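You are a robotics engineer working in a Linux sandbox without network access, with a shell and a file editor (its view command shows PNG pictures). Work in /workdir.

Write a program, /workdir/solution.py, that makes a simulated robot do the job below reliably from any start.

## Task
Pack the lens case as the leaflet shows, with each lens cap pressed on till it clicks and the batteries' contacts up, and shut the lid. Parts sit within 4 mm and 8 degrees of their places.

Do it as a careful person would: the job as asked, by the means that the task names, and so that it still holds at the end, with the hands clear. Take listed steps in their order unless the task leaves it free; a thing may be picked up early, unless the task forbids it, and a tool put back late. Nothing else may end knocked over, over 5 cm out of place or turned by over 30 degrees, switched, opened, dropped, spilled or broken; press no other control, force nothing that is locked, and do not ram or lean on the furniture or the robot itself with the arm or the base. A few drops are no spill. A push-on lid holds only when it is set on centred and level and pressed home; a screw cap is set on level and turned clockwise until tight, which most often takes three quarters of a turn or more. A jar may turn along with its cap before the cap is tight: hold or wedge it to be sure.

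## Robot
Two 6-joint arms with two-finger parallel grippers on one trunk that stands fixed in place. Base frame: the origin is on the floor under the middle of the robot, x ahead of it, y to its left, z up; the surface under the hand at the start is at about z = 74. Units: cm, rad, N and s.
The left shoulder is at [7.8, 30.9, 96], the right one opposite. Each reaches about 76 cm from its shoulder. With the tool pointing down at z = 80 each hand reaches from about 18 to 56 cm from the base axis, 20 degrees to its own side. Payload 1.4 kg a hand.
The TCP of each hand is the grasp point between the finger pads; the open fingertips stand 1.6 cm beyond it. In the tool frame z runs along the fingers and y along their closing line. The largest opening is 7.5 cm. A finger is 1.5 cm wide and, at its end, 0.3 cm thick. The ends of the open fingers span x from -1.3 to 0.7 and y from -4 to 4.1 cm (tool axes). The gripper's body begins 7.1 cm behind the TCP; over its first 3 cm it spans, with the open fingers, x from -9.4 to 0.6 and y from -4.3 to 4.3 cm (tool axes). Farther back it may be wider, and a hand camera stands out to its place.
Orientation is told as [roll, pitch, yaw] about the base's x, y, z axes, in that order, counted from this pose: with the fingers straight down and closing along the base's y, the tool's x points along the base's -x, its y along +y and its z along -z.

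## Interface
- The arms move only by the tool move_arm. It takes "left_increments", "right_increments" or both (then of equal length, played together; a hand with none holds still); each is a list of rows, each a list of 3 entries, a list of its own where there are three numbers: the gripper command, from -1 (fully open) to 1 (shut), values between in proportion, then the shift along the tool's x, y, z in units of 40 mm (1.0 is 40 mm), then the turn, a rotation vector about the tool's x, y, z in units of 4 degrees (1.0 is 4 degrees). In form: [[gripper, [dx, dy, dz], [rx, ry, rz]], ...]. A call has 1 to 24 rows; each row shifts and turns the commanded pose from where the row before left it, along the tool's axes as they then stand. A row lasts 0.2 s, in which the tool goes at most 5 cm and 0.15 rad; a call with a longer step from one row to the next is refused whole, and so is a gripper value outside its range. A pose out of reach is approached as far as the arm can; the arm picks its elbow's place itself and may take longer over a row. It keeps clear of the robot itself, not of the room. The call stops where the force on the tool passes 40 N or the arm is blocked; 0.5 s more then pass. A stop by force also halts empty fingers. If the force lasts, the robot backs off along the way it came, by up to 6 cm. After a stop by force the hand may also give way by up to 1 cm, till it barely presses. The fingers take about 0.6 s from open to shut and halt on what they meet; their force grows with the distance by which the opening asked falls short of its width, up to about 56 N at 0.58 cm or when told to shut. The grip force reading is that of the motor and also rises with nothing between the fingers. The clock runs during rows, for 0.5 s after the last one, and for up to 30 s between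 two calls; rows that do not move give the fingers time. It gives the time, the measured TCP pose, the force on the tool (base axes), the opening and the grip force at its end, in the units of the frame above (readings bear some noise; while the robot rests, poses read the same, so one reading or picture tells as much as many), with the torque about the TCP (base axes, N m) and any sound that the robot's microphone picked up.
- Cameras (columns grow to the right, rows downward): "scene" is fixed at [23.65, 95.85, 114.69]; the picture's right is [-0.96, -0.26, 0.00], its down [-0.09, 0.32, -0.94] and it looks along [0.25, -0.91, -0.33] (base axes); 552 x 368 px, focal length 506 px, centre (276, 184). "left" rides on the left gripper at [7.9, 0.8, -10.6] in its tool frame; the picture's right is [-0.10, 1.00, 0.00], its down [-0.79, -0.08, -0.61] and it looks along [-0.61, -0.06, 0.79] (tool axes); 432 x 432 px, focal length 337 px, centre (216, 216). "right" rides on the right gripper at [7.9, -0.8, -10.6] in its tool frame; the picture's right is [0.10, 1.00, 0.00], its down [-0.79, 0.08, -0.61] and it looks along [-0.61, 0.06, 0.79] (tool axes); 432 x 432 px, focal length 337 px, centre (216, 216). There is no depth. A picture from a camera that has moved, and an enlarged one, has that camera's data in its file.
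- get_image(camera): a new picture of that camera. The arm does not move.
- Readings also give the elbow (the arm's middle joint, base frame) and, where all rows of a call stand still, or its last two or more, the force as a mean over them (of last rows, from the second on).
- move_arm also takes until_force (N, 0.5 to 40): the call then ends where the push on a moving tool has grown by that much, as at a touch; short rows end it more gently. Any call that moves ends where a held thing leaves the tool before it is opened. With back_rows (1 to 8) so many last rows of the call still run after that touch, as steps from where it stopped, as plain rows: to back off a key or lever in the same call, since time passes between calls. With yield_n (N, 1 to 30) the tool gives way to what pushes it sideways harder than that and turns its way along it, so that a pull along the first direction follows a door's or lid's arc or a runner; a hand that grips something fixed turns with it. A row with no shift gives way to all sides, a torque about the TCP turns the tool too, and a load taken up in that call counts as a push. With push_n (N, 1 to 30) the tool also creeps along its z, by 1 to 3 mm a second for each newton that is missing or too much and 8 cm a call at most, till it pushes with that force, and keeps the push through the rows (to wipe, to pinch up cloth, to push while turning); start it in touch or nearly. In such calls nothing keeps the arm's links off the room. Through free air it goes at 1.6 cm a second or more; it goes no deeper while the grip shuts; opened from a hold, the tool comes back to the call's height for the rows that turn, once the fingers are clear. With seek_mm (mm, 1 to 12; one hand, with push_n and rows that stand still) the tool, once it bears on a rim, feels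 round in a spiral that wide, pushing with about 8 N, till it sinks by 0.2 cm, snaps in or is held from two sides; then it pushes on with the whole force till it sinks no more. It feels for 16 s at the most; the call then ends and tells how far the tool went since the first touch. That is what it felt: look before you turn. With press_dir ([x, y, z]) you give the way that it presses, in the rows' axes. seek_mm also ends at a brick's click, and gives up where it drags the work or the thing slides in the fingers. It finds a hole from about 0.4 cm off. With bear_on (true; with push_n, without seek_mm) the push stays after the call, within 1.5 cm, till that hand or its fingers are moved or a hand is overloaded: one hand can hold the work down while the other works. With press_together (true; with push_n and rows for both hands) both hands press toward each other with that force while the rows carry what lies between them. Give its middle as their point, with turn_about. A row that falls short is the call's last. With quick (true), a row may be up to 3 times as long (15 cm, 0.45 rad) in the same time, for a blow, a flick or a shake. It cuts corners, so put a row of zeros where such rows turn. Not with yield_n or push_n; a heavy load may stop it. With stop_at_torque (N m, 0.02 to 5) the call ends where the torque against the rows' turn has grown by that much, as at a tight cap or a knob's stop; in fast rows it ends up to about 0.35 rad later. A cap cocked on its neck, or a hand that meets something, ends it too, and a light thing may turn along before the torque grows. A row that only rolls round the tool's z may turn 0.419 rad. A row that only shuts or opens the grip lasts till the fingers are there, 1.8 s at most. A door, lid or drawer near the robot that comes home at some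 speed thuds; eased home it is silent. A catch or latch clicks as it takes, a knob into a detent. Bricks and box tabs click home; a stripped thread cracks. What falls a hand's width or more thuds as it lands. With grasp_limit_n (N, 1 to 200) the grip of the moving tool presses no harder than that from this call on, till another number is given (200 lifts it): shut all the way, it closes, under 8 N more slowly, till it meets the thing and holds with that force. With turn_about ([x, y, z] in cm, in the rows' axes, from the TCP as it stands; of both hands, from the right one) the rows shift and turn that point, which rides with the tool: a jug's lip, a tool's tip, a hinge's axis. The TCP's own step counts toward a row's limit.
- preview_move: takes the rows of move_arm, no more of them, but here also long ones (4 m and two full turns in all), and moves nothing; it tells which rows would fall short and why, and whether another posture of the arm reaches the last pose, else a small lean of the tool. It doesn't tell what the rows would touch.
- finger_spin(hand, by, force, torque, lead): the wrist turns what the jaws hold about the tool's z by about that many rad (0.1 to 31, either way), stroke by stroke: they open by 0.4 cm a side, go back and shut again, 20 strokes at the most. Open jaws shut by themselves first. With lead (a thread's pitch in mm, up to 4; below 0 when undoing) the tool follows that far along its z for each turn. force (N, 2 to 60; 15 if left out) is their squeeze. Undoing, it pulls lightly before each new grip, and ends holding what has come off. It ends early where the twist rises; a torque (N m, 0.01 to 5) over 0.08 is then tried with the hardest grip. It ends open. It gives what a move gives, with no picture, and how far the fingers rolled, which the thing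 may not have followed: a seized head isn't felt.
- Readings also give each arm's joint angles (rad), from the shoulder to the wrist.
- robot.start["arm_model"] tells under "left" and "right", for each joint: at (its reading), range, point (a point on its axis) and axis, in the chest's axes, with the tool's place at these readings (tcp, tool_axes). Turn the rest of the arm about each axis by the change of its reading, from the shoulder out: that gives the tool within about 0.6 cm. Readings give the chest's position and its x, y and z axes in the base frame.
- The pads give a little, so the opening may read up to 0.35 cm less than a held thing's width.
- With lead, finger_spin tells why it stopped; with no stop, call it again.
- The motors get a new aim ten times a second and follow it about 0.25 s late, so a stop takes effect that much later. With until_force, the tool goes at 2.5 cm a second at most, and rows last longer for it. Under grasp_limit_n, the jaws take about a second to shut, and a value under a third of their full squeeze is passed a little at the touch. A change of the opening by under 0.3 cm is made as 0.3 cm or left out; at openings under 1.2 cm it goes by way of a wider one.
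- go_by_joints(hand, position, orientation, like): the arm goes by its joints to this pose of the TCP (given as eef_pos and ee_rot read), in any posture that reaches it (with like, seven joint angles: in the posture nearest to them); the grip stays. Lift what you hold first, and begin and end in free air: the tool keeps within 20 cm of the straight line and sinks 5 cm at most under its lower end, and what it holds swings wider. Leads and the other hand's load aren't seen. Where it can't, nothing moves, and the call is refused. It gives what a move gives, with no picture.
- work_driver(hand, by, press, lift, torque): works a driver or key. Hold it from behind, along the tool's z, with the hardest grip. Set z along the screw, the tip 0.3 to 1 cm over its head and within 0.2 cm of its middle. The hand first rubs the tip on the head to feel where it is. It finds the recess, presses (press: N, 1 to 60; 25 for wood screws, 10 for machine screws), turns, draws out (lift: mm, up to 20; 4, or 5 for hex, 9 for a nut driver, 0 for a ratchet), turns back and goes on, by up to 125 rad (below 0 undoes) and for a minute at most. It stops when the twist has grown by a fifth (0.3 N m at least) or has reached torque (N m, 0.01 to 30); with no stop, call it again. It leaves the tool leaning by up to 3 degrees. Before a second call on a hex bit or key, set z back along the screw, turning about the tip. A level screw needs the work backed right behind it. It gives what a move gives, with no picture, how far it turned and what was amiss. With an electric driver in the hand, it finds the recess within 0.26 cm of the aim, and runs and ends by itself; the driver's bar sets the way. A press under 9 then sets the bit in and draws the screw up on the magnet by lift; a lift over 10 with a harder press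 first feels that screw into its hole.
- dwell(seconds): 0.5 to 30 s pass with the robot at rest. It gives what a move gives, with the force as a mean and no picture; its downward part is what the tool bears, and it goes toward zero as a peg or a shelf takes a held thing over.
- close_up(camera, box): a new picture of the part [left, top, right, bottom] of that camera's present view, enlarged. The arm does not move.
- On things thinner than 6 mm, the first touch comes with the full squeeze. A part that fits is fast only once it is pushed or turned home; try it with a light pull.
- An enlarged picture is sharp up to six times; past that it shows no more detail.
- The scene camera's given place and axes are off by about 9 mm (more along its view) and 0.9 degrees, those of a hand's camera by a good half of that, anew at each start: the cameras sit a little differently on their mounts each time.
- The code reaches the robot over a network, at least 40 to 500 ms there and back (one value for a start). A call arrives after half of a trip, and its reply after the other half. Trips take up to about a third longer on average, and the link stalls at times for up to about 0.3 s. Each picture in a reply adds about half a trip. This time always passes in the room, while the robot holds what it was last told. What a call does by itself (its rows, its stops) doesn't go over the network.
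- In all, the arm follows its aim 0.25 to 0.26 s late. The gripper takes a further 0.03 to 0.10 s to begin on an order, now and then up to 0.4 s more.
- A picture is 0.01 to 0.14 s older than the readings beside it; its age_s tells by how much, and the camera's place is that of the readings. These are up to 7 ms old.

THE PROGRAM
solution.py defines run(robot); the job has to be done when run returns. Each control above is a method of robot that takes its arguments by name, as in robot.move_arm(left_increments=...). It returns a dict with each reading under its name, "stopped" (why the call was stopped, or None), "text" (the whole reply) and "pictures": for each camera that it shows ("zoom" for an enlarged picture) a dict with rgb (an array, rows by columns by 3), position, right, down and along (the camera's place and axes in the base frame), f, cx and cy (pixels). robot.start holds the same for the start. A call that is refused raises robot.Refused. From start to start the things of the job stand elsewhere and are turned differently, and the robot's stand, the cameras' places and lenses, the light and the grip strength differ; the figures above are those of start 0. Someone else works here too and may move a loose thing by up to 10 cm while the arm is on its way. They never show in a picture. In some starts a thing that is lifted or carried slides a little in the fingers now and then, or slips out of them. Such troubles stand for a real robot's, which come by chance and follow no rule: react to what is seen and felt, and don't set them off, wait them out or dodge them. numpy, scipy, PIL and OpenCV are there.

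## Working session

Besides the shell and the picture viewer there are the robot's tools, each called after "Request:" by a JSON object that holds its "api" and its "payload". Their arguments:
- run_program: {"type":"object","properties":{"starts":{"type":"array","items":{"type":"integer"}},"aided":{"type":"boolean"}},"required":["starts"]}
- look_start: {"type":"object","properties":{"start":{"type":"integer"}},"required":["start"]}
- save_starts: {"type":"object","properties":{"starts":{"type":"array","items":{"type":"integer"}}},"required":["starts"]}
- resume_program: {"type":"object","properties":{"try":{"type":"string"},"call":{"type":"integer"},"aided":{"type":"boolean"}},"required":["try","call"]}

Start 0 reads:
t: 0.0
left_eef_pos: [28.49, 42.89, 100.08]
left_ee_rot: [0.008, -0.002, 0.0]
left_ft_force: [0.3, -0.3, -0.1]
left_ft_torque: [0.04, 0.01, 0.02]
left_gripper_width: 7.5
left_finger_force: 0.1
left_joint angles: [-0.445, 0.096, 0.0, 1.642, 1.398, 1.578, -0.443]
left_elbow: [10.09, 31.88, 122.3]
right_eef_pos: [32.95, -21.79, 96.68]
right_ee_rot: [0.009, -0.004, 0.0]
right_ft_force: [0.2, 0.2, -0.3]
right_ft_torque: [0.01, 0.03, -0.01]
right_gripper_width: 7.5
right_finger_force: 0.0
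right_joint angles: [0.253, 0.194, 0.0, 1.663, 1.279, 1.564, 0.253]
right_elbow: [12.91, -28.2, 121.89]
chest position: [-0.0, 0.0, 95.99]
chest axes: [[1.0, -0.0004, 0.0], [0.0004, 1.0, 0.0], [0.0, 0.0, 1.0]]
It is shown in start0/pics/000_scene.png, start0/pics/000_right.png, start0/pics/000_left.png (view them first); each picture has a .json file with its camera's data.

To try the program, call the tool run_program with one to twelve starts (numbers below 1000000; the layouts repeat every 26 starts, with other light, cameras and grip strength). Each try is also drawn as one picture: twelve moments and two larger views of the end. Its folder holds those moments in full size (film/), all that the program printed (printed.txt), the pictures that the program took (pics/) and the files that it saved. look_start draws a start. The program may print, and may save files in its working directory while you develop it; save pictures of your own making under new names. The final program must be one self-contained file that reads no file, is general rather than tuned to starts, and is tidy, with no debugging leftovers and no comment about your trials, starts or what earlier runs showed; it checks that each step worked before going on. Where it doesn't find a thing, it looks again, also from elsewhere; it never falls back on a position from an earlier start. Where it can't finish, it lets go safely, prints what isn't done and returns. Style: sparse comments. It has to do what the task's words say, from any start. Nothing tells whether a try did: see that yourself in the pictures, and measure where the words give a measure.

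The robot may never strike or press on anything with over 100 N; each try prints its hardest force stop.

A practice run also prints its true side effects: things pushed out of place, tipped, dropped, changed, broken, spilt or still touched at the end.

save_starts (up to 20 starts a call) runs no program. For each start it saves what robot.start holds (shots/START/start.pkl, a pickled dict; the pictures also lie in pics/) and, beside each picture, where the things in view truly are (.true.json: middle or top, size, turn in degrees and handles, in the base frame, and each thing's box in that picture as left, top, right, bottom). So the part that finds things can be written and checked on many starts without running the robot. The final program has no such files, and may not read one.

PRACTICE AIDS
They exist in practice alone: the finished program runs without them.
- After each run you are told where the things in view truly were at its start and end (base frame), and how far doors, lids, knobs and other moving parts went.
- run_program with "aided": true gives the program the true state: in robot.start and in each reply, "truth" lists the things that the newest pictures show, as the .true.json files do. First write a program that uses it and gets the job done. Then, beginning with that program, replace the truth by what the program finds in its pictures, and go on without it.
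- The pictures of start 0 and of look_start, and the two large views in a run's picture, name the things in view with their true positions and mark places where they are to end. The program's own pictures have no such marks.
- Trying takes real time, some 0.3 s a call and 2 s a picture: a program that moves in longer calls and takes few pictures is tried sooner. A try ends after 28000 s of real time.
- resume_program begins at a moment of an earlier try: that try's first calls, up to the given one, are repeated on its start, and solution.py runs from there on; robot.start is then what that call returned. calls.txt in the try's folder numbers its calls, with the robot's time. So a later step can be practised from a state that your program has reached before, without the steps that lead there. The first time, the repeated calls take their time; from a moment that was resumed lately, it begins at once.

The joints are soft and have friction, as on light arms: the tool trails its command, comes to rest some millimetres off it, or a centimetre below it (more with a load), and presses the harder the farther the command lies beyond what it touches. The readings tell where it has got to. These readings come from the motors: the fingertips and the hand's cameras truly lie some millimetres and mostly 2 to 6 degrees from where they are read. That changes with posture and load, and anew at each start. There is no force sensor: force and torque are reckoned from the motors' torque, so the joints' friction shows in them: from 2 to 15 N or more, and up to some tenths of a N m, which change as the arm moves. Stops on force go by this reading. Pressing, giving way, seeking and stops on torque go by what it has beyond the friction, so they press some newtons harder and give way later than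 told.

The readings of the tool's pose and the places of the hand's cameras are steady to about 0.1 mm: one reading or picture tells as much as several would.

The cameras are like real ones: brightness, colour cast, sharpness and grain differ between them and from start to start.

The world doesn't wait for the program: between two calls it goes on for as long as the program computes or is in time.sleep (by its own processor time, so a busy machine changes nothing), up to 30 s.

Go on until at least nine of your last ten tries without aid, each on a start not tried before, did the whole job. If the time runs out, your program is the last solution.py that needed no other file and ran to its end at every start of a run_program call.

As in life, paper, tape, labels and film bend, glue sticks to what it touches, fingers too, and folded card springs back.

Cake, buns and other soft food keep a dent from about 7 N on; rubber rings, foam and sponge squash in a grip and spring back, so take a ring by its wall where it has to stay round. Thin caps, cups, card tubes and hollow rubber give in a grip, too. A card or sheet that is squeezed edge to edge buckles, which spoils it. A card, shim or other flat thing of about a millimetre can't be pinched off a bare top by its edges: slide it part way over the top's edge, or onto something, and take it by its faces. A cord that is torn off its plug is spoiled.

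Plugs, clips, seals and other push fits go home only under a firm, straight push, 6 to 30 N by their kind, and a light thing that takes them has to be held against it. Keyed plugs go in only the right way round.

```bash
cd /workdir; ls -laR . | head -50; cat start0/pics/*.json; nproc; free -g; python3 -c "import numpy, scipy, cv2, PIL; print(numpy.__version__, scipy.__version__, cv2.__version__, PIL.__version__)"; python3 --version
```

```text
.:
total 16
drwxr-xr-x  4 agent agent 4096 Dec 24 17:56 .
drwxr-xr-x 22 root  root  4096 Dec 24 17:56 ..
drwxr-xr-x  2 agent agent 4096 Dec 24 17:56 pics
drwxr-xr-x  3 agent agent 4096 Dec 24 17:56 start0

./pics:
total 8
drwxr-xr-x 2 agent agent 4096 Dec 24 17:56 .
drwxr-xr-x 4 agent agent 4096 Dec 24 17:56 ..

./start0:
total 12
drwxr-xr-x 3 agent agent 4096 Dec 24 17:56 .
drwxr-xr-x 4 agent agent 4096 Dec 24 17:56 ..
drwxr-xr-x 2 agent agent 4096 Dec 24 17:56 pics

./start0/pics:
total 784
drwxr-xr-x 2 agent agent   4096 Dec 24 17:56 .
drwxr-xr-x 3 agent agent   4096 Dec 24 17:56 ..
-rw-r--r-- 1 agent agent    197 Jan  1  1970 000_left.json
-rw-r--r-- 1 agent agent 242806 Jan  1  1970 000_left.png
-rw-r--r-- 1 agent agent    197 Jan  1  1970 000_right.json
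-rw-r--r-- 1 agent agent 232731 Jan  1  1970 000_right.png
-rw-r--r-- 1 agent agent    195 Jan  1  1970 000_scene.json
-rw-r--r-- 1 agent agent 302745 Jan  1  1970 000_scene.png
{"position": [20.47, 43.59, 110.73], "right": [0.0983, 0.9952, 0.0064], "down": [0.7864, -0.0816, 0.6123], "along": [0.6099, -0.0552, -0.7906], "f": 337.2, "cx": 216.0, "cy": 216.0, "age_s": 0.035}{"position": [24.93, -22.63, 107.27], "right": [-0.0953, 0.9954, 0.0063], "down": [0.7854, 0.0714, 0.6148], "along": [0.6116, 0.0635, -0.7887], "f": 337.2, "cx": 216.0, "cy": 216.0, "age_s": 0.026}{"position": [23.65, 95.85, 114.69], "right": [-0.9644, -0.2643, 0.0], "down": [-0.0865, 0.3155, -0.945], "along": [0.2498, -0.9114, -0.3271], "f": 505.5, "cx": 276.0, "cy": 184.0, "age_s": 0.12}2
               total        used        free      shared  buff/cache   available
Mem:               3           0           3           0           0           3
Swap:              0           0           0
2.3.5 1.16.1 4.12.0 12.3.0
Python 3.13.15
```

View /workdir/start0/pics/000_scene.png

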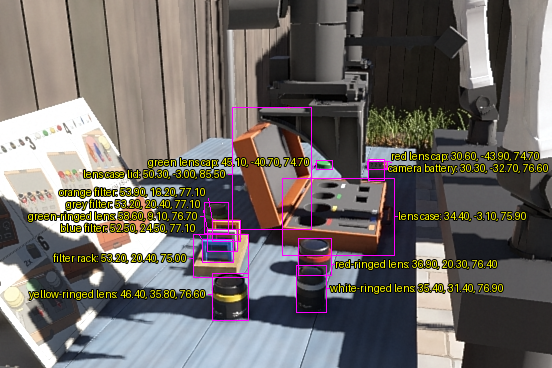

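View /workdir/start0/pics/000_right.png

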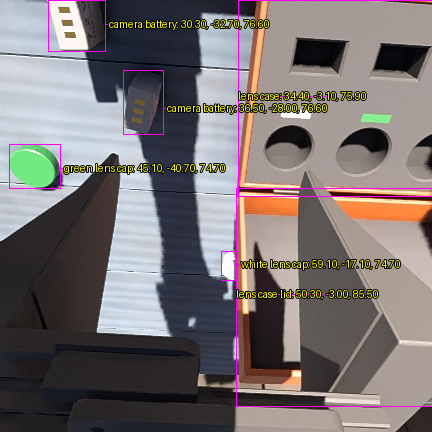

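View /workdir/start0/pics/000_left.png

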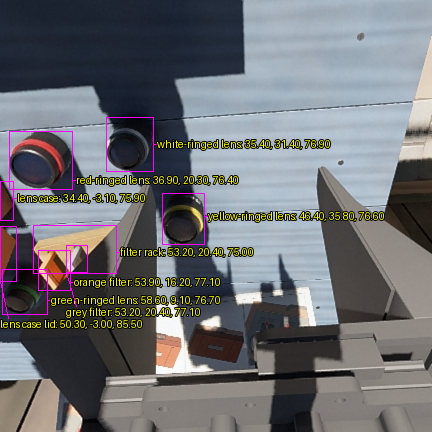

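Request:
{"api": "save_starts", "payload": {"starts": [0,1,2,3,4,5,6,7,8,9,10,11,12,13,14,15,16,17,18,19]}}

```text
shots/0: start.pkl, pics/000_scene.true.json, pics/000_right.true.json, pics/000_left.true.json
shots/1: start.pkl, pics/000_scene.true.json, pics/000_right.true.json, pics/000_left.true.json
shots/2: start.pkl, pics/000_scene.true.json, pics/000_right.true.json, pics/000_left.true.json
shots/3: start.pkl, pics/000_scene.true.json, pics/000_right.true.json, pics/000_left.true.json
shots/4: start.pkl, pics/000_scene.true.json, pics/000_right.true.json, pics/000_left.true.json
shots/5: start.pkl, pics/000_scene.true.json, pics/000_right.true.json, pics/000_left.true.json
shots/6: start.pkl, pics/000_scene.true.json, pics/000_right.true.json, pics/000_left.true.json
shots/7: start.pkl, pics/000_scene.true.json, pics/000_right.true.json, pics/000_left.true.json
shots/8: start.pkl, pics/000_scene.true.json, pics/000_right.true.json, pics/000_left.true.json
shots/9: start.pkl, pics/000_scene.true.json, pics/000_right.true.json, pics/000_left.true.json
shots/10: start.pkl, pics/000_scene.true.json, pics/000_right.true.json, pics/000_left.true.json
shots/11: start.pkl, pics/000_scene.true.json, pics/000_right.true.json, pics/000_left.true.json
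shots/12: start.pkl, pics/000_scene.true.json, pics/000_right.true.json, pics/000_left.true.json
shots/13: start.pkl, pics/000_scene.true.json, pics/000_right.true.json, pics/000_left.true.json
shots/14: start.pkl, pics/000_scene.true.json, pics/000_right.true.json, pics/000_left.true.json
shots/15: start.pkl, pics/000_scene.true.json, pics/000_right.true.json, pics/000_left.true.json
shots/16: start.pkl, pics/000_scene.true.json, pics/000_right.true.json, pics/000_left.true.json
shots/17: start.pkl, pics/000_scene.true.json, pics/000_right.true.json, pics/000_left.true.json
shots/18: start.pkl, pics/000_scene.true.json, pics/000_right.true.json, pics/000_left.true.json
shots/19: start.pkl, pics/000_scene.true.json, pics/000_right.true.json, pics/000_left.true.json
```

Request:
{"api": "look_start", "payload": {"start": 1}}

```text
t: 0.0
left_eef_pos: [28.07, 43.22, 96.72]
left_ee_rot: [0.008, 0.002, 0.002]
left_ft_force: [0.4, -0.1, -0.5]
left_ft_torque: [-0.02, -0.05, -0.02]
left_gripper_width: 7.5
left_finger_force: 0.1
left_joint angles: [-0.461, 0.089, 0.0, 1.784, 1.267, 1.578, -0.457]
left_elbow: [9.91, 31.92, 122.31]
right_eef_pos: [37.15, -21.29, 96.7]
right_ee_rot: [0.011, -0.012, -0.002]
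right_ft_force: [-0.8, -0.3, -0.2]
right_ft_torque: [0.03, -0.03, 0.0]
right_gripper_width: 7.5
right_finger_force: 0.1
right_joint angles: [0.237, 0.349, 0.0, 1.463, 1.316, 1.564, 0.237]
right_elbow: [16.7, -27.4, 120.79]
chest position: [-0.02, -0.0, 96.0]
chest axes: [[1.0, -0.0004, 0.0], [0.0004, 1.0, 0.0], [0.0, 0.0, 1.0]]
pictures: runs/002_start1/pics/000_scene.png, runs/002_start1/pics/000_right.png, runs/002_start1/pics/000_left.png
```

```bash
cd /workdir; ls -R shots/0; for f in shots/0/pics/*.true.json; do echo $f; python3 -c "
import json,sys
d=json.load(open('$f'))
print(json.dumps(d)[:6000])
"; done; python3 -c "
import pickle
d=pickle.load(open('shots/0/start.pkl','rb'))
for k,v in d.items():
    if k!='pictures': print(k, repr(v)[:3000])
"
```

```text
shots/0:
pics
start.pkl

shots/0/pics:
000_left.json
000_left.png
000_left.true.json
000_right.json
000_right.png
000_right.true.json
000_scene.json
000_scene.png
000_scene.true.json
shots/0/pics/000_left.true.json
{"time_s": 0.0, "things": [{"name": "lens case", "centre": [34.4, -3.1, 75.9], "size": [31.0, 20.0, 3.8], "yaw": -90.0, "tilt": 0, "foot_top_z": [74.0, 77.8], "box": [0, 181, 13, 220]}, {"name": "red-ringed lens", "centre": [36.9, 20.3, 76.4], "size": [5.5, 5.5, 4.8], "yaw": 43.0, "tilt": 0, "foot_top_z": [74.0, 78.8], "box": [9, 131, 72, 189]}, {"name": "yellow-ringed lens", "centre": [46.4, 35.8, 76.6], "size": [5.1, 5.1, 5.2], "yaw": 146.0, "tilt": 0, "foot_top_z": [74.0, 79.2], "box": [162, 193, 204, 244]}, {"name": "green-ringed lens", "centre": [58.6, 9.1, 76.7], "size": [4.7, 4.7, 5.5], "yaw": 87.0, "tilt": 0, "foot_top_z": [74.0, 79.5], "box": [2, 269, 47, 314]}, {"name": "white-ringed lens", "centre": [35.4, 31.4, 76.9], "size": [4.3, 4.3, 5.8], "yaw": 76.0, "tilt": 0, "foot_top_z": [74.0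, 79.8], "box": [106, 117, 153, 171]}, {"name": "orange filter", "centre": [53.9, 16.2, 77.1], "size": [0.8, 5.0, 5.0], "yaw": -80.0, "tilt": 0, "foot_top_z": [74.6, 79.6], "box": [38, 250, 70, 290]}, {"name": "blue filter", "centre": [52.5, 24.5, 77.1], "size": [0.8, 5.0, 5.0], "yaw": -80.0, "tilt": 0, "foot_top_z": [74.6, 79.6]}, {"name": "grey filter", "centre": [53.2, 20.4, 77.1], "size": [0.8, 5.0, 5.0], "yaw": -80.0, "tilt": 0, "foot_top_z": [74.6, 79.6], "box": [66, 245, 87, 272]}, {"name": "camera battery", "centre": [30.3, -32.7, 76.6], "size": [3.8, 2.2, 5.2], "yaw": 4.0, "tilt": 0, "foot_top_z": [74.0, 79.2]}, {"name": "camera battery", "centre": [36.5, -28.0, 76.6], "size": [3.8, 2.2, 5.2], "yaw": -14.0, "tilt": 0, "foot_top_z": [74.0, 79.2]}, {"name": "red lens cap", "centre": [30.6, -43.9, 74.7], "size": [5.5, 5.5, 1.4], "yaw": -62.0, "tilt": 0, "foot_top_z": [74.0, 75.4]}, {"name": "green lens cap", "centre": [45.1, -40.7, 74.7], "size": [4.7, 4.7, 1.4], "yaw": -172.0, "tilt": 0, "foot_top_z": [74.0, 75.4]}, {"name": "white lens cap", "centre": [59.1, -17.1, 74.7], "size": [4.3, 4.3, 1.4], "yaw": 5.0, "tilt": 0, "foot_top_z": [74.0, 75.4]}, {"name": "lens case lid", "centre": [50.3, -3.0, 85.5], "handles": [[50.8, -3.0, 95.3]], "moves": "turns", "axis": [-0.01, 1.0, 0.0], "pivot": [44.6, -3.0, 77.8], "now": 108.0, "shut_open": [0.0, 108.0], "box": [0, 226, 16, 281]}, {"name": "filter rack", "centre": [53.2, 20.4, 75.0], "size": [13.0, 7.2, 2.0], "yaw": -80.0, "tilt": 0, "foot_top_z": [74.0, 76.0], "box": [33, 225, 116, 273]}]}
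shots/0/pics/000_right.true.json
{"time_s": 0.0, "things": [{"name": "lens case", "centre": [34.4, -3.1, 75.9], "size": [31.0, 20.0, 3.8], "yaw": -90.0, "tilt": 0, "foot_top_z": [74.0, 77.8], "box": [238, 0, 432, 196]}, {"name": "red-ringed lens", "centre": [36.9, 20.3, 76.4], "size": [5.5, 5.5, 4.8], "yaw": 43.0, "tilt": 0, "foot_top_z": [74.0, 78.8]}, {"name": "yellow-ringed lens", "centre": [46.4, 35.8, 76.6], "size": [5.1, 5.1, 5.2], "yaw": 146.0, "tilt": 0, "foot_top_z": [74.0, 79.2]}, {"name": "green-ringed lens", "centre": [58.6, 9.1, 76.7], "size": [4.7, 4.7, 5.5], "yaw": 87.0, "tilt": 0, "foot_top_z": [74.0, 79.5]}, {"name": "white-ringed lens", "centre": [35.4, 31.4, 76.9], "size": [4.3, 4.3, 5.8], "yaw": 76.0, "tilt": 0, "foot_top_z": [74.0, 79.8]}, {"name": "orange filter", "centre": [53.9, 16.2, 77.1], "size": [0.8, 5.0, 5.0], "yaw": -80.0, "tilt": 0, "foot_top_z": [74.6, 79.6]}, {"name": "blue filter", "centre": [52.5, 24.5, 77.1], "size": [0.8, 5.0, 5.0], "yaw": -80.0, "tilt": 0, "foot_top_z": [74.6, 79.6]}, {"name": "grey filter", "centre": [53.2, 20.4, 77.1], "size": [0.8, 5.0, 5.0], "yaw": -80.0, "tilt": 0, "foot_top_z": [74.6, 79.6]}, {"name": "camera battery", "centre": [30.3, -32.7, 76.6], "size": [3.8, 2.2, 5.2], "yaw": 4.0, "tilt": 0, "foot_top_z": [74.0, 79.2], "box": [48, 0, 105, 51]}, {"name": "camera battery", "centre": [36.5, -28.0, 76.6], "size": [3.8, 2.2, 5.2], "yaw": -14.0, "tilt": 0, "foot_top_z": [74.0, 79.2], "box": [123, 70, 163, 134]}, {"name": "red lens cap", "centre": [30.6, -43.9, 74.7], "size": [5.5, 5.5, 1.4], "yaw": -62.0, "tilt": 0, "foot_top_z": [74.0, 75.4]}, {"name": "green lens cap", "centre": [45.1, -40.7, 74.7], "size": [4.7, 4.7, 1.4], "yaw": -172.0, "tilt": 0, "foot_top_z": [74.0, 75.4], "box": [9, 144, 60, 188]}, {"name":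 "white lens cap", "centre": [59.1, -17.1, 74.7], "size": [4.3, 4.3, 1.4], "yaw": 5.0, "tilt": 0, "foot_top_z": [74.0, 75.4], "box": [221, 251, 237, 280]}, {"name": "lens case lid", "centre": [50.3, -3.0, 85.5], "handles": [[50.8, -3.0, 95.3]], "moves": "turns", "axis": [-0.01, 1.0, 0.0], "pivot": [44.6, -3.0, 77.8], "now": 108.0, "shut_open": [0.0, 108.0], "box": [236, 188, 432, 406]}, {"name": "filter rack", "centre": [53.2, 20.4, 75.0], "size": [13.0, 7.2, 2.0], "yaw": -80.0, "tilt": 0, "foot_top_z": [74.0, 76.0]}]}
shots/0/pics/000_scene.true.json
{"time_s": 0.0, "things": [{"name": "lens case", "centre": [34.4, -3.1, 75.9], "size": [31.0, 20.0, 3.8], "yaw": -90.0, "tilt": 0, "foot_top_z": [74.0, 77.8], "box": [282, 178, 394, 255]}, {"name": "red-ringed lens", "centre": [36.9, 20.3, 76.4], "size": [5.5, 5.5, 4.8], "yaw": 43.0, "tilt": 0, "foot_top_z": [74.0, 78.8], "box": [298, 238, 331, 275]}, {"name": "yellow-ringed lens", "centre": [46.4, 35.8, 76.6], "size": [5.1, 5.1, 5.2], "yaw": 146.0, "tilt": 0, "foot_top_z": [74.0, 79.2], "box": [212, 273, 248, 320]}, {"name": "green-ringed lens", "centre": [58.6, 9.1, 76.7], "size": [4.7, 4.7, 5.5], "yaw": 87.0, "tilt": 0, "foot_top_z": [74.0, 79.5], "box": [204, 202, 228, 233]}, {"name": "white-ringed lens", "centre": [35.4, 31.4, 76.9], "size": [4.3, 4.3, 5.8], "yaw": 76.0, "tilt": 0, "foot_top_z": [74.0, 79.8], "box": [296, 265, 326, 312]}, {"name": "orange filter", "centre": [53.9, 16.2, 77.1], "size": [0.8, 5.0, 5.0], "yaw": -80.0, "tilt": 0, "foot_top_z": [74.6, 79.6], "box": [212, 220, 240, 241]}, {"name": "blue filter", "centre": [52.5, 24.5, 77.1], "size": [0.8, 5.0, 5.0], "yaw": -80.0, "tilt": 0, "foot_top_z": [74.6, 79.6], "box": [202, 239, 233, 262]}, {"name": "grey filter", "centre": [53.2, 20.4, 77.1], "size":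 [0.8, 5.0, 5.0], "yaw": -80.0, "tilt": 0, "foot_top_z": [74.6, 79.6], "box": [207, 229, 237, 251]}, {"name": "camera battery", "centre": [30.3, -32.7, 76.6], "size": [3.8, 2.2, 5.2], "yaw": 4.0, "tilt": 0, "foot_top_z": [74.0, 79.2], "box": [368, 159, 384, 180]}, {"name": "camera battery", "centre": [36.5, -28.0, 76.6], "size": [3.8, 2.2, 5.2], "yaw": -14.0, "tilt": 0, "foot_top_z": [74.0, 79.2]}, {"name": "red lens cap", "centre": [30.6, -43.9, 74.7], "size": [5.5, 5.5, 1.4], "yaw": -62.0, "tilt": 0, "foot_top_z": [74.0, 75.4], "box": [367, 161, 387, 169]}, {"name": "green lens cap", "centre": [45.1, -40.7, 74.7], "size": [4.7, 4.7, 1.4], "yaw": -172.0, "tilt": 0, "foot_top_z": [74.0, 75.4], "box": [316, 160, 332, 169]}, {"name": "white lens cap", "centre": [59.1, -17.1, 74.7], "size": [4.3, 4.3, 1.4], "yaw": 5.0, "tilt": 0, "foot_top_z": [74.0, 75.4]}, {"name": "lens case lid", "centre": [50.3, -3.0, 85.5], "handles": [[50.8, -3.0, 95.3]], "moves": "turns", "axis": [-0.01, 1.0, 0.0], "pivot": [44.6, -3.0, 77.8], "now": 108.0, "shut_open": [0.0, 108.0], "box": [232, 107, 311, 229]}, {"name": "filter rack", "centre": [53.2, 20.4, 75.0], "size": [13.0, 7.2, 2.0], "yaw": -80.0, "tilt": 0, "foot_top_z": [74.0, 76.0], "box": [193, 234, 248, 277]}]}
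stopped None
text 't: 0.0\nleft_eef_pos: [28.49, 42.89, 100.08]\nleft_ee_rot: [0.008, -0.002, 0.0]\nleft_ft_force: [0.3, -0.3, -0.1]\nleft_ft_torque: [0.04, 0.01, 0.02]\nleft_gripper_width: 7.5\nleft_finger_force: 0.1\nleft_joint angles: [-0.445, 0.096, 0.0, 1.642, 1.398, 1.578, -0.443]\nleft_elbow: [10.09, 31.88, 122.3]\nright_eef_pos: [32.95, -21.79, 96.68]\nright_ee_rot: [0.009, -0.004, 0.0]\nright_ft_force: [0.2, 0.2, -0.3]\nright_ft_torque: [0.01, 0.03, -0.01]\nright_gripper_width: 7.5\nright_finger_force: 0.0\nright_joint angles: [0.253, 0.194, 0.0, 1.663, 1.279, 1.564, 0.253]\nright_elbow: [12.91, -28.2, 121.89]\nchest position: [-0.0, 0.0, 95.99]\nchest axes: [[1.0, -0.0004, 0.0], [0.0004, 1.0, 0.0], [0.0, 0.0, 1.0]]'
t 0.0
left_eef_pos [28.49, 42.89, 100.08]
left_ee_rot [0.008, -0.002, 0.0]
left_ft_force [0.3, -0.3, -0.1]
left_ft_torque [0.04, 0.01, 0.02]
left_gripper_width 7.5
left_finger_force 0.1
left_joint angles [-0.445, 0.096, 0.0, 1.642, 1.398, 1.578, -0.443]
left_elbow [10.09, 31.88, 122.3]
right_eef_pos [32.95, -21.79, 96.68]
right_ee_rot [0.009, -0.004, 0.0]
right_ft_force [0.2, 0.2, -0.3]
right_ft_torque [0.01, 0.03, -0.01]
right_gripper_width 7.5
right_finger_force 0.0
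right_joint angles [0.253, 0.194, 0.0, 1.663, 1.279, 1.564, 0.253]
right_elbow [12.91, -28.2, 121.89]
chest position [-0.0, 0.0, 95.99]
chest axes [[1.0, -0.0004, 0.0], [0.0004, 1.0, 0.0], [0.0, 0.0, 1.0]]
arm_model {'left': {'at': [-0.44419, 0.09599, 0.0, 1.64253, 1.39888, 1.57743, -0.44314], 'range': [[-2.58309, 3.01942], [-1.53589, 2.05949], [0.0, 0.0], [0.03491, 3.05433], [-1.53589, 1.53589], [0.03491, 3.10669], [-2.05949, 2.05949]], 'point': [[6.0, 30.0, -4.09], [7.81, 30.86, 0.0], [7.81, 30.86, 0.0], [10.09, 31.94, 26.28], [32.81, 42.76, 28.11], [36.4, 44.47, 20.72], [32.84, 42.8, 17.18]], 'axis': [[0.0, 0.0, -1.0], [-0.4298, 0.9029, 0.0], [0.0, 0.0, 0.0], [-0.4298, 0.9029, 0.0], [-0.4298, 0.9029, 0.0], [0.9029, 0.4298, 0.0044], [-0.0011, -0.0079, 1.0]], 'slides': [False, False, False, False, False, False, False], 'tcp': [28.45, 42.9, 4.07], 'tool_axes': [[-1.0, -0.0011, -0.0011], [-0.0011, 1.0, 0.0079], [0.0011, 0.0079, -1.0]]}, 'right': {'at': [0.25272, 0.19426, 0.0, 1.6633, 1.27933, 1.56382, 0.25325], 'range': [[-2.58309, 3.01942], [-1.53589, 2.05949], [0.0, 0.0], [0.03491, 3.05433], [-1.53589, 1.53589], [0.03491, 3.10669], [-2.05949, 2.05949]], 'point': [[6.0, -30.0, -4.09], [7.94, -29.5, 0.0], [7.94, -29.5, 0.0], [12.87, -28.22, 25.9], [37.27, -21.92, 24.73], [41.13, -20.93, 17.35], [37.31, -21.89, 13.8]], 'axis': [[0.0, 0.0, 1.0], [-0.2501, 0.9682, 0.0], [0.0, 0.0, 0.0], [-0.2501, 0.9682, 0.0], [-0.2501, 0.9682, 0.0], [-0.9682, -0.2501, -0.0047], [0.0028, 0.008, -1.0]], 'slides': [False, False, False, False, False, False, False], 'tcp': [32.95, -21.78, 0.69], 'tool_axes': [[-1.0, 0.0004, -0.0028], [0.0004, 1.0, 0.008], [0.0028, 0.008, -1.0]]}}
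```

View /workdir/runs/002_start1/pics/000_scene.png

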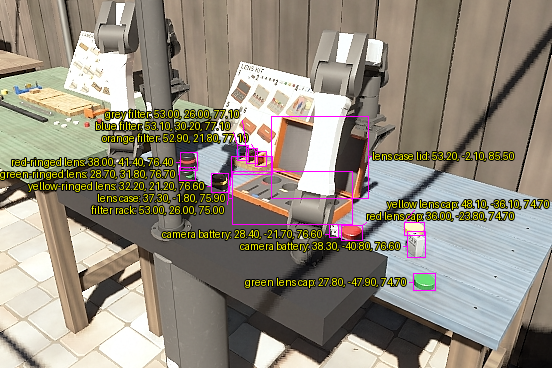

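Request:
{"api": "save_starts", "payload": {"starts": [20,21,22,23,24,25,26,27,28,52]}}

```text
shots/20: start.pkl, pics/000_scene.true.json, pics/000_right.true.json, pics/000_left.true.json
shots/21: start.pkl, pics/000_scene.true.json, pics/000_right.true.json, pics/000_left.true.json
shots/22: start.pkl, pics/000_scene.true.json, pics/000_right.true.json, pics/000_left.true.json
shots/23: start.pkl, pics/000_scene.true.json, pics/000_right.true.json, pics/000_left.true.json
shots/24: start.pkl, pics/000_scene.true.json, pics/000_right.true.json, pics/000_left.true.json
shots/25: start.pkl, pics/000_scene.true.json, pics/000_right.true.json, pics/000_left.true.json
shots/26: start.pkl, pics/000_scene.true.json, pics/000_right.true.json, pics/000_left.true.json
shots/27: start.pkl, pics/000_scene.true.json, pics/000_right.true.json, pics/000_left.true.json
shots/28: start.pkl, pics/000_scene.true.json, pics/000_right.true.json, pics/000_left.true.json
shots/52: start.pkl, pics/000_scene.true.json, pics/000_right.true.json, pics/000_left.true.json
```

```bash
cd /workdir; mkdir -p dev view; cat > dev/tab.py <<'E'
import json,pickle,glob,os
for s in sorted(int(x) for x in os.listdir('shots')):
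    d=pickle.load(open(f'shots/{s}/start.pkl','rb'))
    th={}
    for c in ['scene','left','right']:
        for t in json.load(open(f'shots/{s}/pics/000_{c}.true.json'))['things']:
            th[(t['name'],tuple(t['centre']))]=t
    p=d['pictures']['scene']
    print('==',s,'cam',p['position'],p['along'],p['f'],p['rgb'].shape,'L',d['left_eef_pos'],'R',d['right_eef_pos'], d['chest position'])
    for (n,c),t in th.items():
        print('   ',n,c,t.get('size'),t.get('yaw'),t.get('tilt'),t.get('now',''),t.get('pivot',''))
E
python3 dev/tab.py | head -150
```

```text
== 0 cam [ 23.65  95.85 114.69] [ 0.2498 -0.9114 -0.3271] 505.5 (368, 552, 3) L [28.49, 42.89, 100.08] R [32.95, -21.79, 96.68] [-0.0, 0.0, 95.99]
    lens case (34.4, -3.1, 75.9) [31.0, 20.0, 3.8] -90.0 0  
    red-ringed lens (36.9, 20.3, 76.4) [5.5, 5.5, 4.8] 43.0 0  
    yellow-ringed lens (46.4, 35.8, 76.6) [5.1, 5.1, 5.2] 146.0 0  
    green-ringed lens (58.6, 9.1, 76.7) [4.7, 4.7, 5.5] 87.0 0  
    white-ringed lens (35.4, 31.4, 76.9) [4.3, 4.3, 5.8] 76.0 0  
    orange filter (53.9, 16.2, 77.1) [0.8, 5.0, 5.0] -80.0 0  
    blue filter (52.5, 24.5, 77.1) [0.8, 5.0, 5.0] -80.0 0  
    grey filter (53.2, 20.4, 77.1) [0.8, 5.0, 5.0] -80.0 0  
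    camera battery (30.3, -32.7, 76.6) [3.8, 2.2, 5.2] 4.0 0  
    camera battery (36.5, -28.0, 76.6) [3.8, 2.2, 5.2] -14.0 0  
    red lens cap (30.6, -43.9, 74.7) [5.5, 5.5, 1.4] -62.0 0  
    green lens cap (45.1, -40.7, 74.7) [4.7, 4.7, 1.4] -172.0 0  
    white lens cap (59.1, -17.1, 74.7) [4.3, 4.3, 1.4] 5.0 0  
    lens case lid (50.3, -3.0, 85.5) None None None 108.0 [44.6, -3.0, 77.8]
    filter rack (53.2, 20.4, 75.0) [13.0, 7.2, 2.0] -80.0 0  
== 1 cam [-68.1  -78.78 146.55] [ 0.6998  0.5596 -0.4439] 505.5 (368, 552, 3) L [28.07, 43.22, 96.72] R [37.15, -21.29, 96.7] [-0.02, -0.0, 96.0]
    lens case (37.3, -1.8, 75.9) [31.0, 20.0, 3.8] -91.0 0  
    red-ringed lens (38.0, 41.4, 76.4) [5.5, 5.5, 4.8] 81.0 0  
    yellow-ringed lens (32.2, 21.2, 76.6) [5.1, 5.1, 5.2] -107.0 0  
    green-ringed lens (28.7, 31.8, 76.7) [4.7, 4.7, 5.5] -151.0 0  
    orange filter (52.9, 21.8, 77.1) [0.8, 5.0, 5.0] -92.0 0  
    blue filter (53.1, 30.2, 77.1) [0.8, 5.0, 5.0] -92.0 0  
    grey filter (53.0, 26.0, 77.1) [0.8, 5.0, 5.0] -92.0 0  
    camera battery (28.4, -21.7, 76.6) [3.8, 2.2, 5.2] -39.0 0  
    camera battery (38.3, -40.8, 76.6) [3.8, 2.2, 5.2] 59.0 0  
    red lens cap (36.0, -23.8, 74.7) [5.5, 5.5, 1.4] 172.0 0  
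    yellow lens cap (48.1, -36.1, 74.7) [5.1, 5.1, 1.4] 155.0 0  
    green lens cap (27.8, -47.9, 74.7) [4.7, 4.7, 1.4] -144.0 0  
    lens case lid (53.2, -2.1, 85.5) None None None 108.0 [47.5, -2.0, 77.8]
    filter rack (53.0, 26.0, 75.0) [13.0, 7.2, 2.0] -92.0 0  
== 2 cam [ 22.09 -90.73 116.76] [ 0.2772  0.8726 -0.4021] 421.1 (368, 552, 3) L [27.53, 44.01, 96.54] R [29.06, -16.52, 101.89] [-0.01, -0.01, 95.99]
    lens case (48.7, -11.7, 75.9) [31.0, 20.0, 3.8] 176.0 0  
    red-ringed lens (33.0, 31.8, 76.4) [5.5, 5.5, 4.8] 22.0 0  
    yellow-ringed lens (29.7, 12.4, 76.6) [5.1, 5.1, 5.2] -156.0 0  
    green-ringed lens (55.4, 29.8, 76.7) [4.7, 4.7, 5.5] 2.0 0  
    white-ringed lens (34.4, 22.9, 76.9) [4.3, 4.3, 5.8] 96.0 0  
    orange filter (48.3, 8.8, 77.1) [0.8, 5.0, 5.0] -117.0 0  
    blue filter (52.1, 16.3, 77.1) [0.8, 5.0, 5.0] -117.0 0  
    grey filter (50.2, 12.5, 77.1) [0.8, 5.0, 5.0] -117.0 0  
    camera battery (24.5, -41.6, 76.6) [3.8, 2.2, 5.2] 176.0 0  
    camera battery (59.6, -36.2, 76.6) [3.8, 2.2, 5.2] -167.0 0  
    red lens cap (39.3, -45.2, 74.7) [5.5, 5.5, 1.4] 126.0 0  
    yellow lens cap (34.3, -31.8, 74.7) [5.1, 5.1, 1.4] -74.0 0  
    green lens cap (27.4, -15.0, 74.7) [4.7, 4.7, 1.4] -113.0 0  
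    white lens cap (48.7, -39.2, 74.7) [4.3, 4.3, 1.4] 67.0 0  
    lens case lid (47.5, -27.6, 85.5) None None None 108.0 [47.9, -21.9, 77.8]
    filter rack (50.2, 12.5, 75.0) [13.0, 7.2, 2.0] -117.0 0  
== 3 cam [-59.21  61.22 139.76] [ 0.7921 -0.4692 -0.3904] 505.5 (368, 552, 3) L [26.67, 45.89, 96.49] R [35.01, -18.21, 96.67] [-0.01, 0.0, 95.99]
    lens case (49.5, -6.2, 75.9) [31.0, 20.0, 3.8] -83.0 0  
    red-ringed lens (54.7, 16.9, 76.4) [5.5, 5.5, 4.8] -73.0 0  
    yellow-ringed lens (44.4, 42.1, 76.6) [5.1, 5.1, 5.2] -91.0 0  
    green-ringed lens (39.7, 30.7, 76.7) [4.7, 4.7, 5.5] 96.0 0  
    white-ringed lens (46.1, 21.9, 76.9) [4.3, 4.3, 5.8] 140.0 0  
    orange filter (58.5, 26.3, 77.1) [0.8, 5.0, 5.0] -73.0 0  
    blue filter (56.0, 34.3, 77.1) [0.8, 5.0, 5.0] -73.0 0  
    grey filter (57.3, 30.3, 77.1) [0.8, 5.0, 5.0] -73.0 0  
    camera battery (40.3, -37.9, 76.6) [3.8, 2.2, 5.2] -8.0 0  
    camera battery (41.4, -25.9, 76.6) [3.8, 2.2, 5.2] -177.0 0  
    red lens cap (64.6, -43.3, 74.7) [5.5, 5.5, 1.4] 179.0 0  
    yellow lens cap (70.2, -25.2, 74.7) [5.1, 5.1, 1.4] -78.0 0  
    green lens cap (56.1, -34.7, 74.7) [4.7, 4.7, 1.4] 12.0 0  
    white lens cap (47.6, -45.0, 74.7) [4.3, 4.3, 1.4] -123.0 0  
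    lens case lid (65.3, -4.3, 85.5) None None None 108.0 [59.6, -5.0, 77.8]
    filter rack (57.3, 30.3, 75.0) [13.0, 7.2, 2.0] -73.0 0  
== 4 cam [  5.74 -99.8  116.61] [ 0.2708  0.8975 -0.3482] 488.7 (368, 552, 3) L [31.48, 11.72, 96.79] R [30.57, -13.33, 96.72] [0.01, -0.02, 96.01]
    lens case (47.2, -9.1, 75.9) [31.0, 20.0, 3.8] -154.0 0  
    red-ringed lens (30.0, 20.5, 76.4) [5.5, 5.5, 4.8] 98.0 0  
    yellow-ringed lens (39.7, 17.1, 76.6) [5.1, 5.1, 5.2] -88.0 0  
    green-ringed lens (30.3, 35.8, 76.7) [4.7, 4.7, 5.5] 7.0 0  
    white-ringed lens (40.4, 25.8, 76.9) [4.3, 4.3, 5.8] 116.0 0  
    orange filter (53.9, 14.2, 77.1) [0.8, 5.0, 5.0] -79.0 0  
    blue filter (52.3, 22.4, 77.1) [0.8, 5.0, 5.0] -79.0 0  
    grey filter (53.1, 18.3, 77.1) [0.8, 5.0, 5.0] -79.0 0  
    camera battery (32.5, -34.0, 76.6) [3.8, 2.2, 5.2] 54.0 0  
    camera battery (25.3, -29.5, 76.6) [3.8, 2.2, 5.2] -90.0 0  
    red lens cap (43.8, -50.1, 74.7) [5.5, 5.5, 1.4] -58.0 0  
    yellow lens cap (58.1, -35.8, 74.7) [5.1, 5.1, 1.4] -89.0 0  
    green lens cap (41.0, -31.0, 74.7) [4.7, 4.7, 1.4] 93.0 0  
    white lens cap (39.3, -41.2, 74.7) [4.3, 4.3, 1.4] 3.0 0  
    lens case lid (54.2, -23.3, 85.5) None None None 108.0 [51.7, -18.2, 77.8]
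    filter rack (53.1, 18.3, 75.0) [13.0, 7.2, 2.0] -79.0 0  
== 5 cam [ 36.01  85.5  122.84] [-0.0116 -0.9029 -0.4297] 432.7 (368, 552, 3) L [26.81, 5.04, 96.72] R [30.69, -24.7, 96.67] [-0.0, 0.01, 96.0]
    lens case (34.3, -8.4, 75.9) [31.0, 20.0, 3.8] -89.0 0  
    red-ringed lens (33.6, 14.0, 76.4) [5.5, 5.5, 4.8] 44.0 0  
    yellow-ringed lens (28.7, 30.0, 76.6) [5.1, 5.1, 5.2] 164.0 0  
    green-ringed lens (23.9, 14.3, 76.7) [4.7, 4.7, 5.5] -25.0 0  
    white-ringed lens (47.4, 32.7, 76.9) [4.3, 4.3, 5.8] 152.0 0  
    orange filter (45.2, 15.4, 77.1) [0.8, 5.0, 5.0] -82.0 0  
    blue filter (44.1, 23.7, 77.1) [0.8, 5.0, 5.0] -82.0 0  
    grey filter (44.6, 19.5, 77.1) [0.8, 5.0, 5.0] -82.0 0  
    camera battery (26.7, -43.0, 76.6) [3.8, 2.2, 5.2] -137.0 0  
    camera battery (44.7, -27.7, 76.6) [3.8, 2.2, 5.2] 151.0 0  
    red lens cap (33.7, -33.7, 74.7) [5.5, 5.5, 1.4] -53.0 0  
    yellow lens cap (45.3, -50.7, 74.7) [5.1, 5.1, 1.4] -64.0 0  
    green lens cap (34.9, -42.3, 74.7) [4.7, 4.7, 1.4] 92.0 0  
    white lens cap (58.9, -31.9, 74.7) [4.3, 4.3, 1.4] -47.0 0  
    lens case lid (50.2, -8.1, 85.5) None None None 108.0 [44.5, -8.2, 77.8]
    filter rack (44.6, 19.5, 75.0) [13.0, 7.2, 2.0] -82.0 0  
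== 6 cam [ 31.91 103.6  112.09] [ 0.2933 -0.9076 -0.3004] 495.1 (368, 552, 3) L [24.25, 48.15, 101.09] R [27.54, -44.3, 99.87] [0.01, 0.01, 95.99]
    lens case (43.2, 3.2, 75.9) [31.0, 20.0, 3.8] -89.0 0  
    red-ringed lens (30.5, 33.0, 76.4) [5.5, 5.5, 4.8] -98.0 0  
    yellow-ringed lens (32.9, 47.9, 76.6) [5.1, 5.1, 5.2] 131.0 0  
    green-ringed lens (47.8, 47.4, 76.7) [4.7, 4.7, 5.5] 24.0 0  
    white-ringed lens (66.0, 41.1, 76.9) [4.3, 4.3, 5.8] 81.0 0  
    orange filter (53.9, 27.7, 77.1) [0.8, 5.0, 5.0] -57.0 0  
    blue filter (49.3, 34.8, 77.1) [0.8, 5.0, 5.0] -57.0 0  
    grey filter (51.6, 31.3, 77.1) [0.8, 5.0, 5.0] -57.0 0  
    camera battery (38.0, -20.0, 76.6) [3.8, 2.2, 5.2] -91.0 0  
    camera battery (41.6, -41.7, 76.6) [3.8, 2.2, 5.2] 162.0 0  
    red lens cap (69.6, -6.6, 74.7) [5.5, 5.5, 1.4] 132.0 0  
    green lens cap (31.5, -21.3, 74.7) [4.7, 4.7, 1.4] -136.0 0  
    white lens cap (35.4, -32.4, 74.7) [4.3, 4.3, 1.4] -131.0 0  
    filter rack (51.6, 31.3, 75.0) [13.0, 7.2, 2.0] -57.0 0  
== 7 cam [ 20.89  88.99 111.1 ] [ 0.2861 -0.924  -0.2537] 505.5 (368, 552, 3) L [32.12, 9.03, 96.82] R [32.46, -22.47, 101.63] [0.0, 0.0, 96.0]
    lens case (35.2, -11.3, 75.9) [31.0, 20.0, 3.8] -87.0 0  
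    red-ringed lens (54.9, -10.1, 76.4) [5.5, 5.5, 4.8] -80.0 0  
    yellow-ringed lens (28.0, 14.9, 76.6) [5.1, 5.1, 5.2] 125.0 0  
    green-ringed lens (51.8, 27.9, 76.7) [4.7, 4.7, 5.5] 161.0 0  
    white-ringed lens (32.4, 26.9, 76.9) [4.3, 4.3, 5.8] -119.0 0  
    orange filter (45.6, 10.0, 77.1) [0.8, 5.0, 5.0] -103.0 0  
    blue filter (47.5, 18.1, 77.1) [0.8, 5.0, 5.0] -103.0 0  
    grey filter (46.6, 14.1, 77.1) [0.8, 5.0, 5.0] -103.0 0  
    camera battery (42.2, -31.0, 76.6) [3.8, 2.2, 5.2] 80.0 0  
    camera battery (25.0, -40.7, 76.6) [3.8, 2.2, 5.2] 14.0 0  
    red lens cap (36.0, -45.4, 74.7) [5.5, 5.5, 1.4] -50.0 0  
    yellow lens cap (48.5, -37.0, 74.7) [5.1, 5.1, 1.4] 87.0 0  
    green lens cap (66.1, -24.5, 74.7) [4.7, 4.7, 1.4] -82.0 0  
    white lens cap (32.0, -36.9, 74.7) [4.3, 4.3, 1.4] -13.0 0  
    filter rack (46.6, 14.1, 75.0) [13.0, 7.2, 2.0] -103.0 0  
    lens case lid (51.1, -10.5, 85.5) None None None 108.0 [45.4, -10.8, 77.8]
== 8 cam [-19.21 120.83 134.06] [ 0.5135 -0.7831 -0.3508] 505.5 (368, 552, 3) L [32.01, 22.46, 97.13] R [28.57, -42.38, 96.58] [-0.0, 0.01, 96.01]
    lens case (59.4, 3.4, 75.9) [31.0, 20.0, 3.8] -5.0 0  
    red-ringed lens (31.5, 15.7, 76.4) [5.5, 5.5, 4.8] -158.0 0  
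    yellow-ringed lens (46.4, 49.7, 76.6) [5.1, 5.1, 5.2] -121.0 0  
    green-ringed lens (33.9, 25.7, 76.7) [4.7, 4.7, 5.5] -17.0 0  
    white-ringed lens (36.7, 34.6, 76.9) [4.3, 4.3, 5.8] -147.0 0  
    orange filter (50.5, 25.1, 77.1) [0.8, 5.0, 5.0] -107.0 0  
    blue filter (53.0, 33.1, 77.1) [0.8, 5.0, 5.0] -107.0 0  
    grey filter (51.8, 29.1, 77.1) [0.8, 5.0, 5.0] -107.0 0  
    camera battery (46.3, -29.7, 76.6) [3.8, 2.2, 5.2] 165.0 0  
    camera battery (40.8, -20.2, 76.6) [3.8, 2.2, 5.2] -10.0 0  
    red lens cap (33.7, -10.3, 74.7) [5.5, 5.5, 1.4] -172.0 0  
    yellow lens cap (54.9, -22.6, 74.7) [5.1, 5.1, 1.4] 157.0 0  
    green lens cap (32.5, 1.7, 74.7) [4.7, 4.7, 1.4] 11.0 0  
    white lens cap (59.4, -12.7, 74.7) [4.3, 4.3, 1.4] 127.0 0  
    filter rack (51.8, 29.1, 75.0) [13.0, 7.2, 2.0] -107.0 0  
    lens case lid (60.8, 19.2, 85.5) None None None 107.7 [60.3, 13.5, 77.8]
== 9 cam [ -33.11 -143.08  144.26] [ 0.4654  0.8164 -0.3419] 505.5 (368, 552, 3) L [28.2, 43.77, 96.62] R [29.64, -15.41, 99.85] [0.0, -0.01, 96.02]
    lens case (43.5, -7.8, 75.9) [31.0, 20.0, 3.8] -174.0 0  Traceback (most recent call last):
  File "/workdir/dev/tab.py", line 11, in <module>
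    print('   ',n,c,t.get('size'),t.get('yaw'),t.get('tilt'),t.get('now',''),t.get('pivot',''))
    ~~~~~^^^^^^^^^^^^^^^^^^^^^^^^^^^^^^^^^^^^^^^^^^^^^^^^^^^^^^^^^^^^^^^^^^^^^^^^^^^^^^^^^^^^^^
BrokenPipeError: [Errno 32] Broken pipe
```

```bash
cd /workdir; cat > dev/common.py <<'E'
import json,pickle,glob,os
import numpy as np, cv2
def load(s):
    d=pickle.load(open(f'/workdir/shots/{s}/start.pkl','rb'))
    th={}
    for c in ['scene','left','right']:
        for t in json.load(open(f'/workdir/shots/{s}/pics/000_{c}.true.json'))['things']:
            th[(t['name'],tuple(t['centre']))]=t
    return d,list(th.values())
def sheet(ims,cols,fn,labels=None):
    h=max(i.shape[0] for i in ims); w=max(i.shape[1] for i in ims)
    rows=(len(ims)+cols-1)//cols
    S=np.zeros((rows*h,cols*w,3),np.uint8)
    for k,i in enumerate(ims):
        i=np.ascontiguousarray(i).copy()
        if labels: cv2.putText(i,str(labels[k]),(4,18),0,0.6,(255,0,255),2)
        S[k//cols*h:k//cols*h+i.shape[0],k%cols*w:k%cols*w+i.shape[1]]=i
    cv2.imwrite(fn,S[...,::-1])
E
cat > dev/t1.py <<'E'
import sys; sys.path.insert(0,'dev')
from common import *
import matplotlib
E
python3 dev/t1.py; pip list 2>/dev/null | head -50
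cat > dev/t1.py <<'E'
import sys; sys.path.insert(0,'dev')
from common import *
ims=[]
for s in range(26):
    d,th=load(s)
    S=np.full((360,480,3),255,np.uint8)
    P=lambda x,y:(int(240-y*3.6),int(350-x*4*0.9))
    for t in th:
        n=t['name'];c=t['centre']
        col={'red':(255,0,0),'yellow':(220,200,0),'green':(0,180,0),'white':(150,150,150),'blue':(0,0,255),'orange':(255,128,0),'grey':(80,80,80)}.get(n.replace('-',' ').split()[0],(0,0,0))
        if 'lid' in n:
            cv2.line(S,P(*t['pivot'][:2]),P(*t['handles'][0][:2]),(255,128,0),3);continue
        if n.endswith('lens'): cv2.circle(S,P(*c[:2]),int(t['size'][0]/2*3.6),col,-1)
        elif n.endswith('cap'): cv2.circle(S,P(*c[:2]),int(t['size'][0]/2*3.6),col,2)
        else:
            a=np.radians(t['yaw']);u=np.array([np.cos(a),np.sin(a)]);v=np.array([-u[1],u[0]])
            pts=[P(*(np.array(c[:2])+i*u*t['size'][0]/2+j*v*t['size'][1]/2)) for i,j in[(1,1),(1,-1),(-1,-1),(-1,1)]]
            cv2.polylines(S,[np.array(pts)],True,col,1)
    for y in(30,-30): cv2.circle(S,P(6,y),5,(0,0,0),-1); cv2.circle(S,P(6,y),int(58*3.6),(200,200,255),1)
    for h in('left','right'): cv2.drawMarker(S,P(*d[h+'_eef_pos'][:2]),(0,150,150),0,10,2)
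    cv2.rectangle(S,(0,0),(479,359),(0,0,0))
    ims.append(S)
    print(s,[ (t['centre'],t['yaw']) for t in th if t['name']=='lens case'], sum(t['name'].endswith('lens') for t in th),sum(t['name'].endswith('cap') for t in th),sum(t['name'].endswith('filter') for t in th),sum(t['name'].endswith('battery') for t in th), set(t['name'] for t in th)-set(t['name'] for t in load(2)[1]), d['pictures']['scene']['position'])
sheet(ims[:12],4,'view/lay1.png',list(range(12)));sheet(ims[12:],4,'view/lay2.png',list(range(12,26)))
sheet([load(s)[0]['pictures']['scene']['rgb'] for s in range(9)],3,'view/sc1.png',list(range(9)))
sheet([load(s)[0]['pictures']['scene']['rgb'] for s in range(9,18)],3,'view/sc2.png',list(range(9,18)))
sheet([load(s)[0]['pictures']['scene']['rgb'] for s in range(18,27)],3,'view/sc3.png',list(range(18,27)))
E
python3 dev/t1.py
```

```text
0 [([34.4, -3.1, 75.9], -90.0)] 4 3 3 2 set() [ 23.65  95.85 114.69]
1 [([37.3, -1.8, 75.9], -91.0)] 3 3 3 2 set() [-68.1  -78.78 146.55]
2 [([48.7, -11.7, 75.9], 176.0)] 4 4 3 2 set() [ 22.09 -90.73 116.76]
3 [([49.5, -6.2, 75.9], -83.0)] 4 4 3 2 set() [-59.21  61.22 139.76]
4 [([47.2, -9.1, 75.9], -154.0)] 4 4 3 2 set() [  5.74 -99.8  116.61]
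5 [([34.3, -8.4, 75.9], -89.0)] 4 4 3 2 set() [ 36.01  85.5  122.84]
6 [([43.2, 3.2, 75.9], -89.0)] 4 3 3 2 set() [ 31.91 103.6  112.09]
7 [([35.2, -11.3, 75.9], -87.0)] 4 4 3 2 set() [ 20.89  88.99 111.1 ]
8 [([59.4, 3.4, 75.9], -5.0)] 4 4 3 2 set() [-19.21 120.83 134.06]
9 [([43.5, -7.8, 75.9], -174.0)] 4 4 3 2 set() [ -33.11 -143.08  144.26]
10 [([47.5, -6.5, 75.9], -111.0)] 4 3 3 2 set() [ 20.65 -87.34 120.29]
11 [([36.3, 14.2, 75.9], -89.0)] 4 3 3 1 set() [  5.19 139.24 130.91]
12 [([38.0, -3.2, 75.9], -92.0)] 3 3 3 2 set() [ 11.21  83.64 108.88]
13 [([37.9, -1.2, 75.9], -77.0)] 4 4 3 2 set() [ 20.51  97.78 115.84]
14 [([33.9, 4.1, 75.9], -51.0)] 4 4 3 1 set() [  0.6  129.38 140.58]
15 [([45.9, -0.2, 75.9], -34.0)] 4 4 3 2 set() [-56.48 136.13 164.14]
16 [([38.8, -2.3, 75.9], -104.0)] 4 4 3 2 set() [ 17.64  29.23 182.47]
17 [([47.9, 6.6, 75.9], 13.0)] 4 4 3 2 set() [ 13.12  40.1  191.36]
18 [([44.7, -8.2, 75.9], 180.0)] 4 4 3 1 set() [ 13.86   6.36 184.87]
19 [([39.1, -1.7, 75.9], -96.0)] 4 3 3 2 set() [-49.81  76.43 142.73]
20 [([58.8, -6.1, 75.9], -17.0)] 4 4 3 2 set() [ 45.27 101.14 130.14]
21 [([46.0, 0.4, 75.9], -77.0)] 4 3 3 2 set() [-26.25  71.73 122.1 ]
22 [([38.1, 0.0, 75.9], -90.0)] 4 3 3 2 set() [ 25.99 -75.89 125.91]
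23 [([65.5, 4.4, 75.9], 82.0)] 4 3 3 2 set() [ 29.36 107.76 112.25]
24 [([35.9, -2.4, 75.9], -84.0)] 3 3 3 2 set() [-36.67  60.48 122.08]
25 [([41.3, -13.3, 75.9], -78.0)] 4 4 3 2 set() [ 44.51  88.22 109.45]Traceback (most recent call last):
  File "/workdir/dev/t1.py", line 3, in <module>
    import matplotlib
ModuleNotFoundError: No module named 'matplotlib'
```

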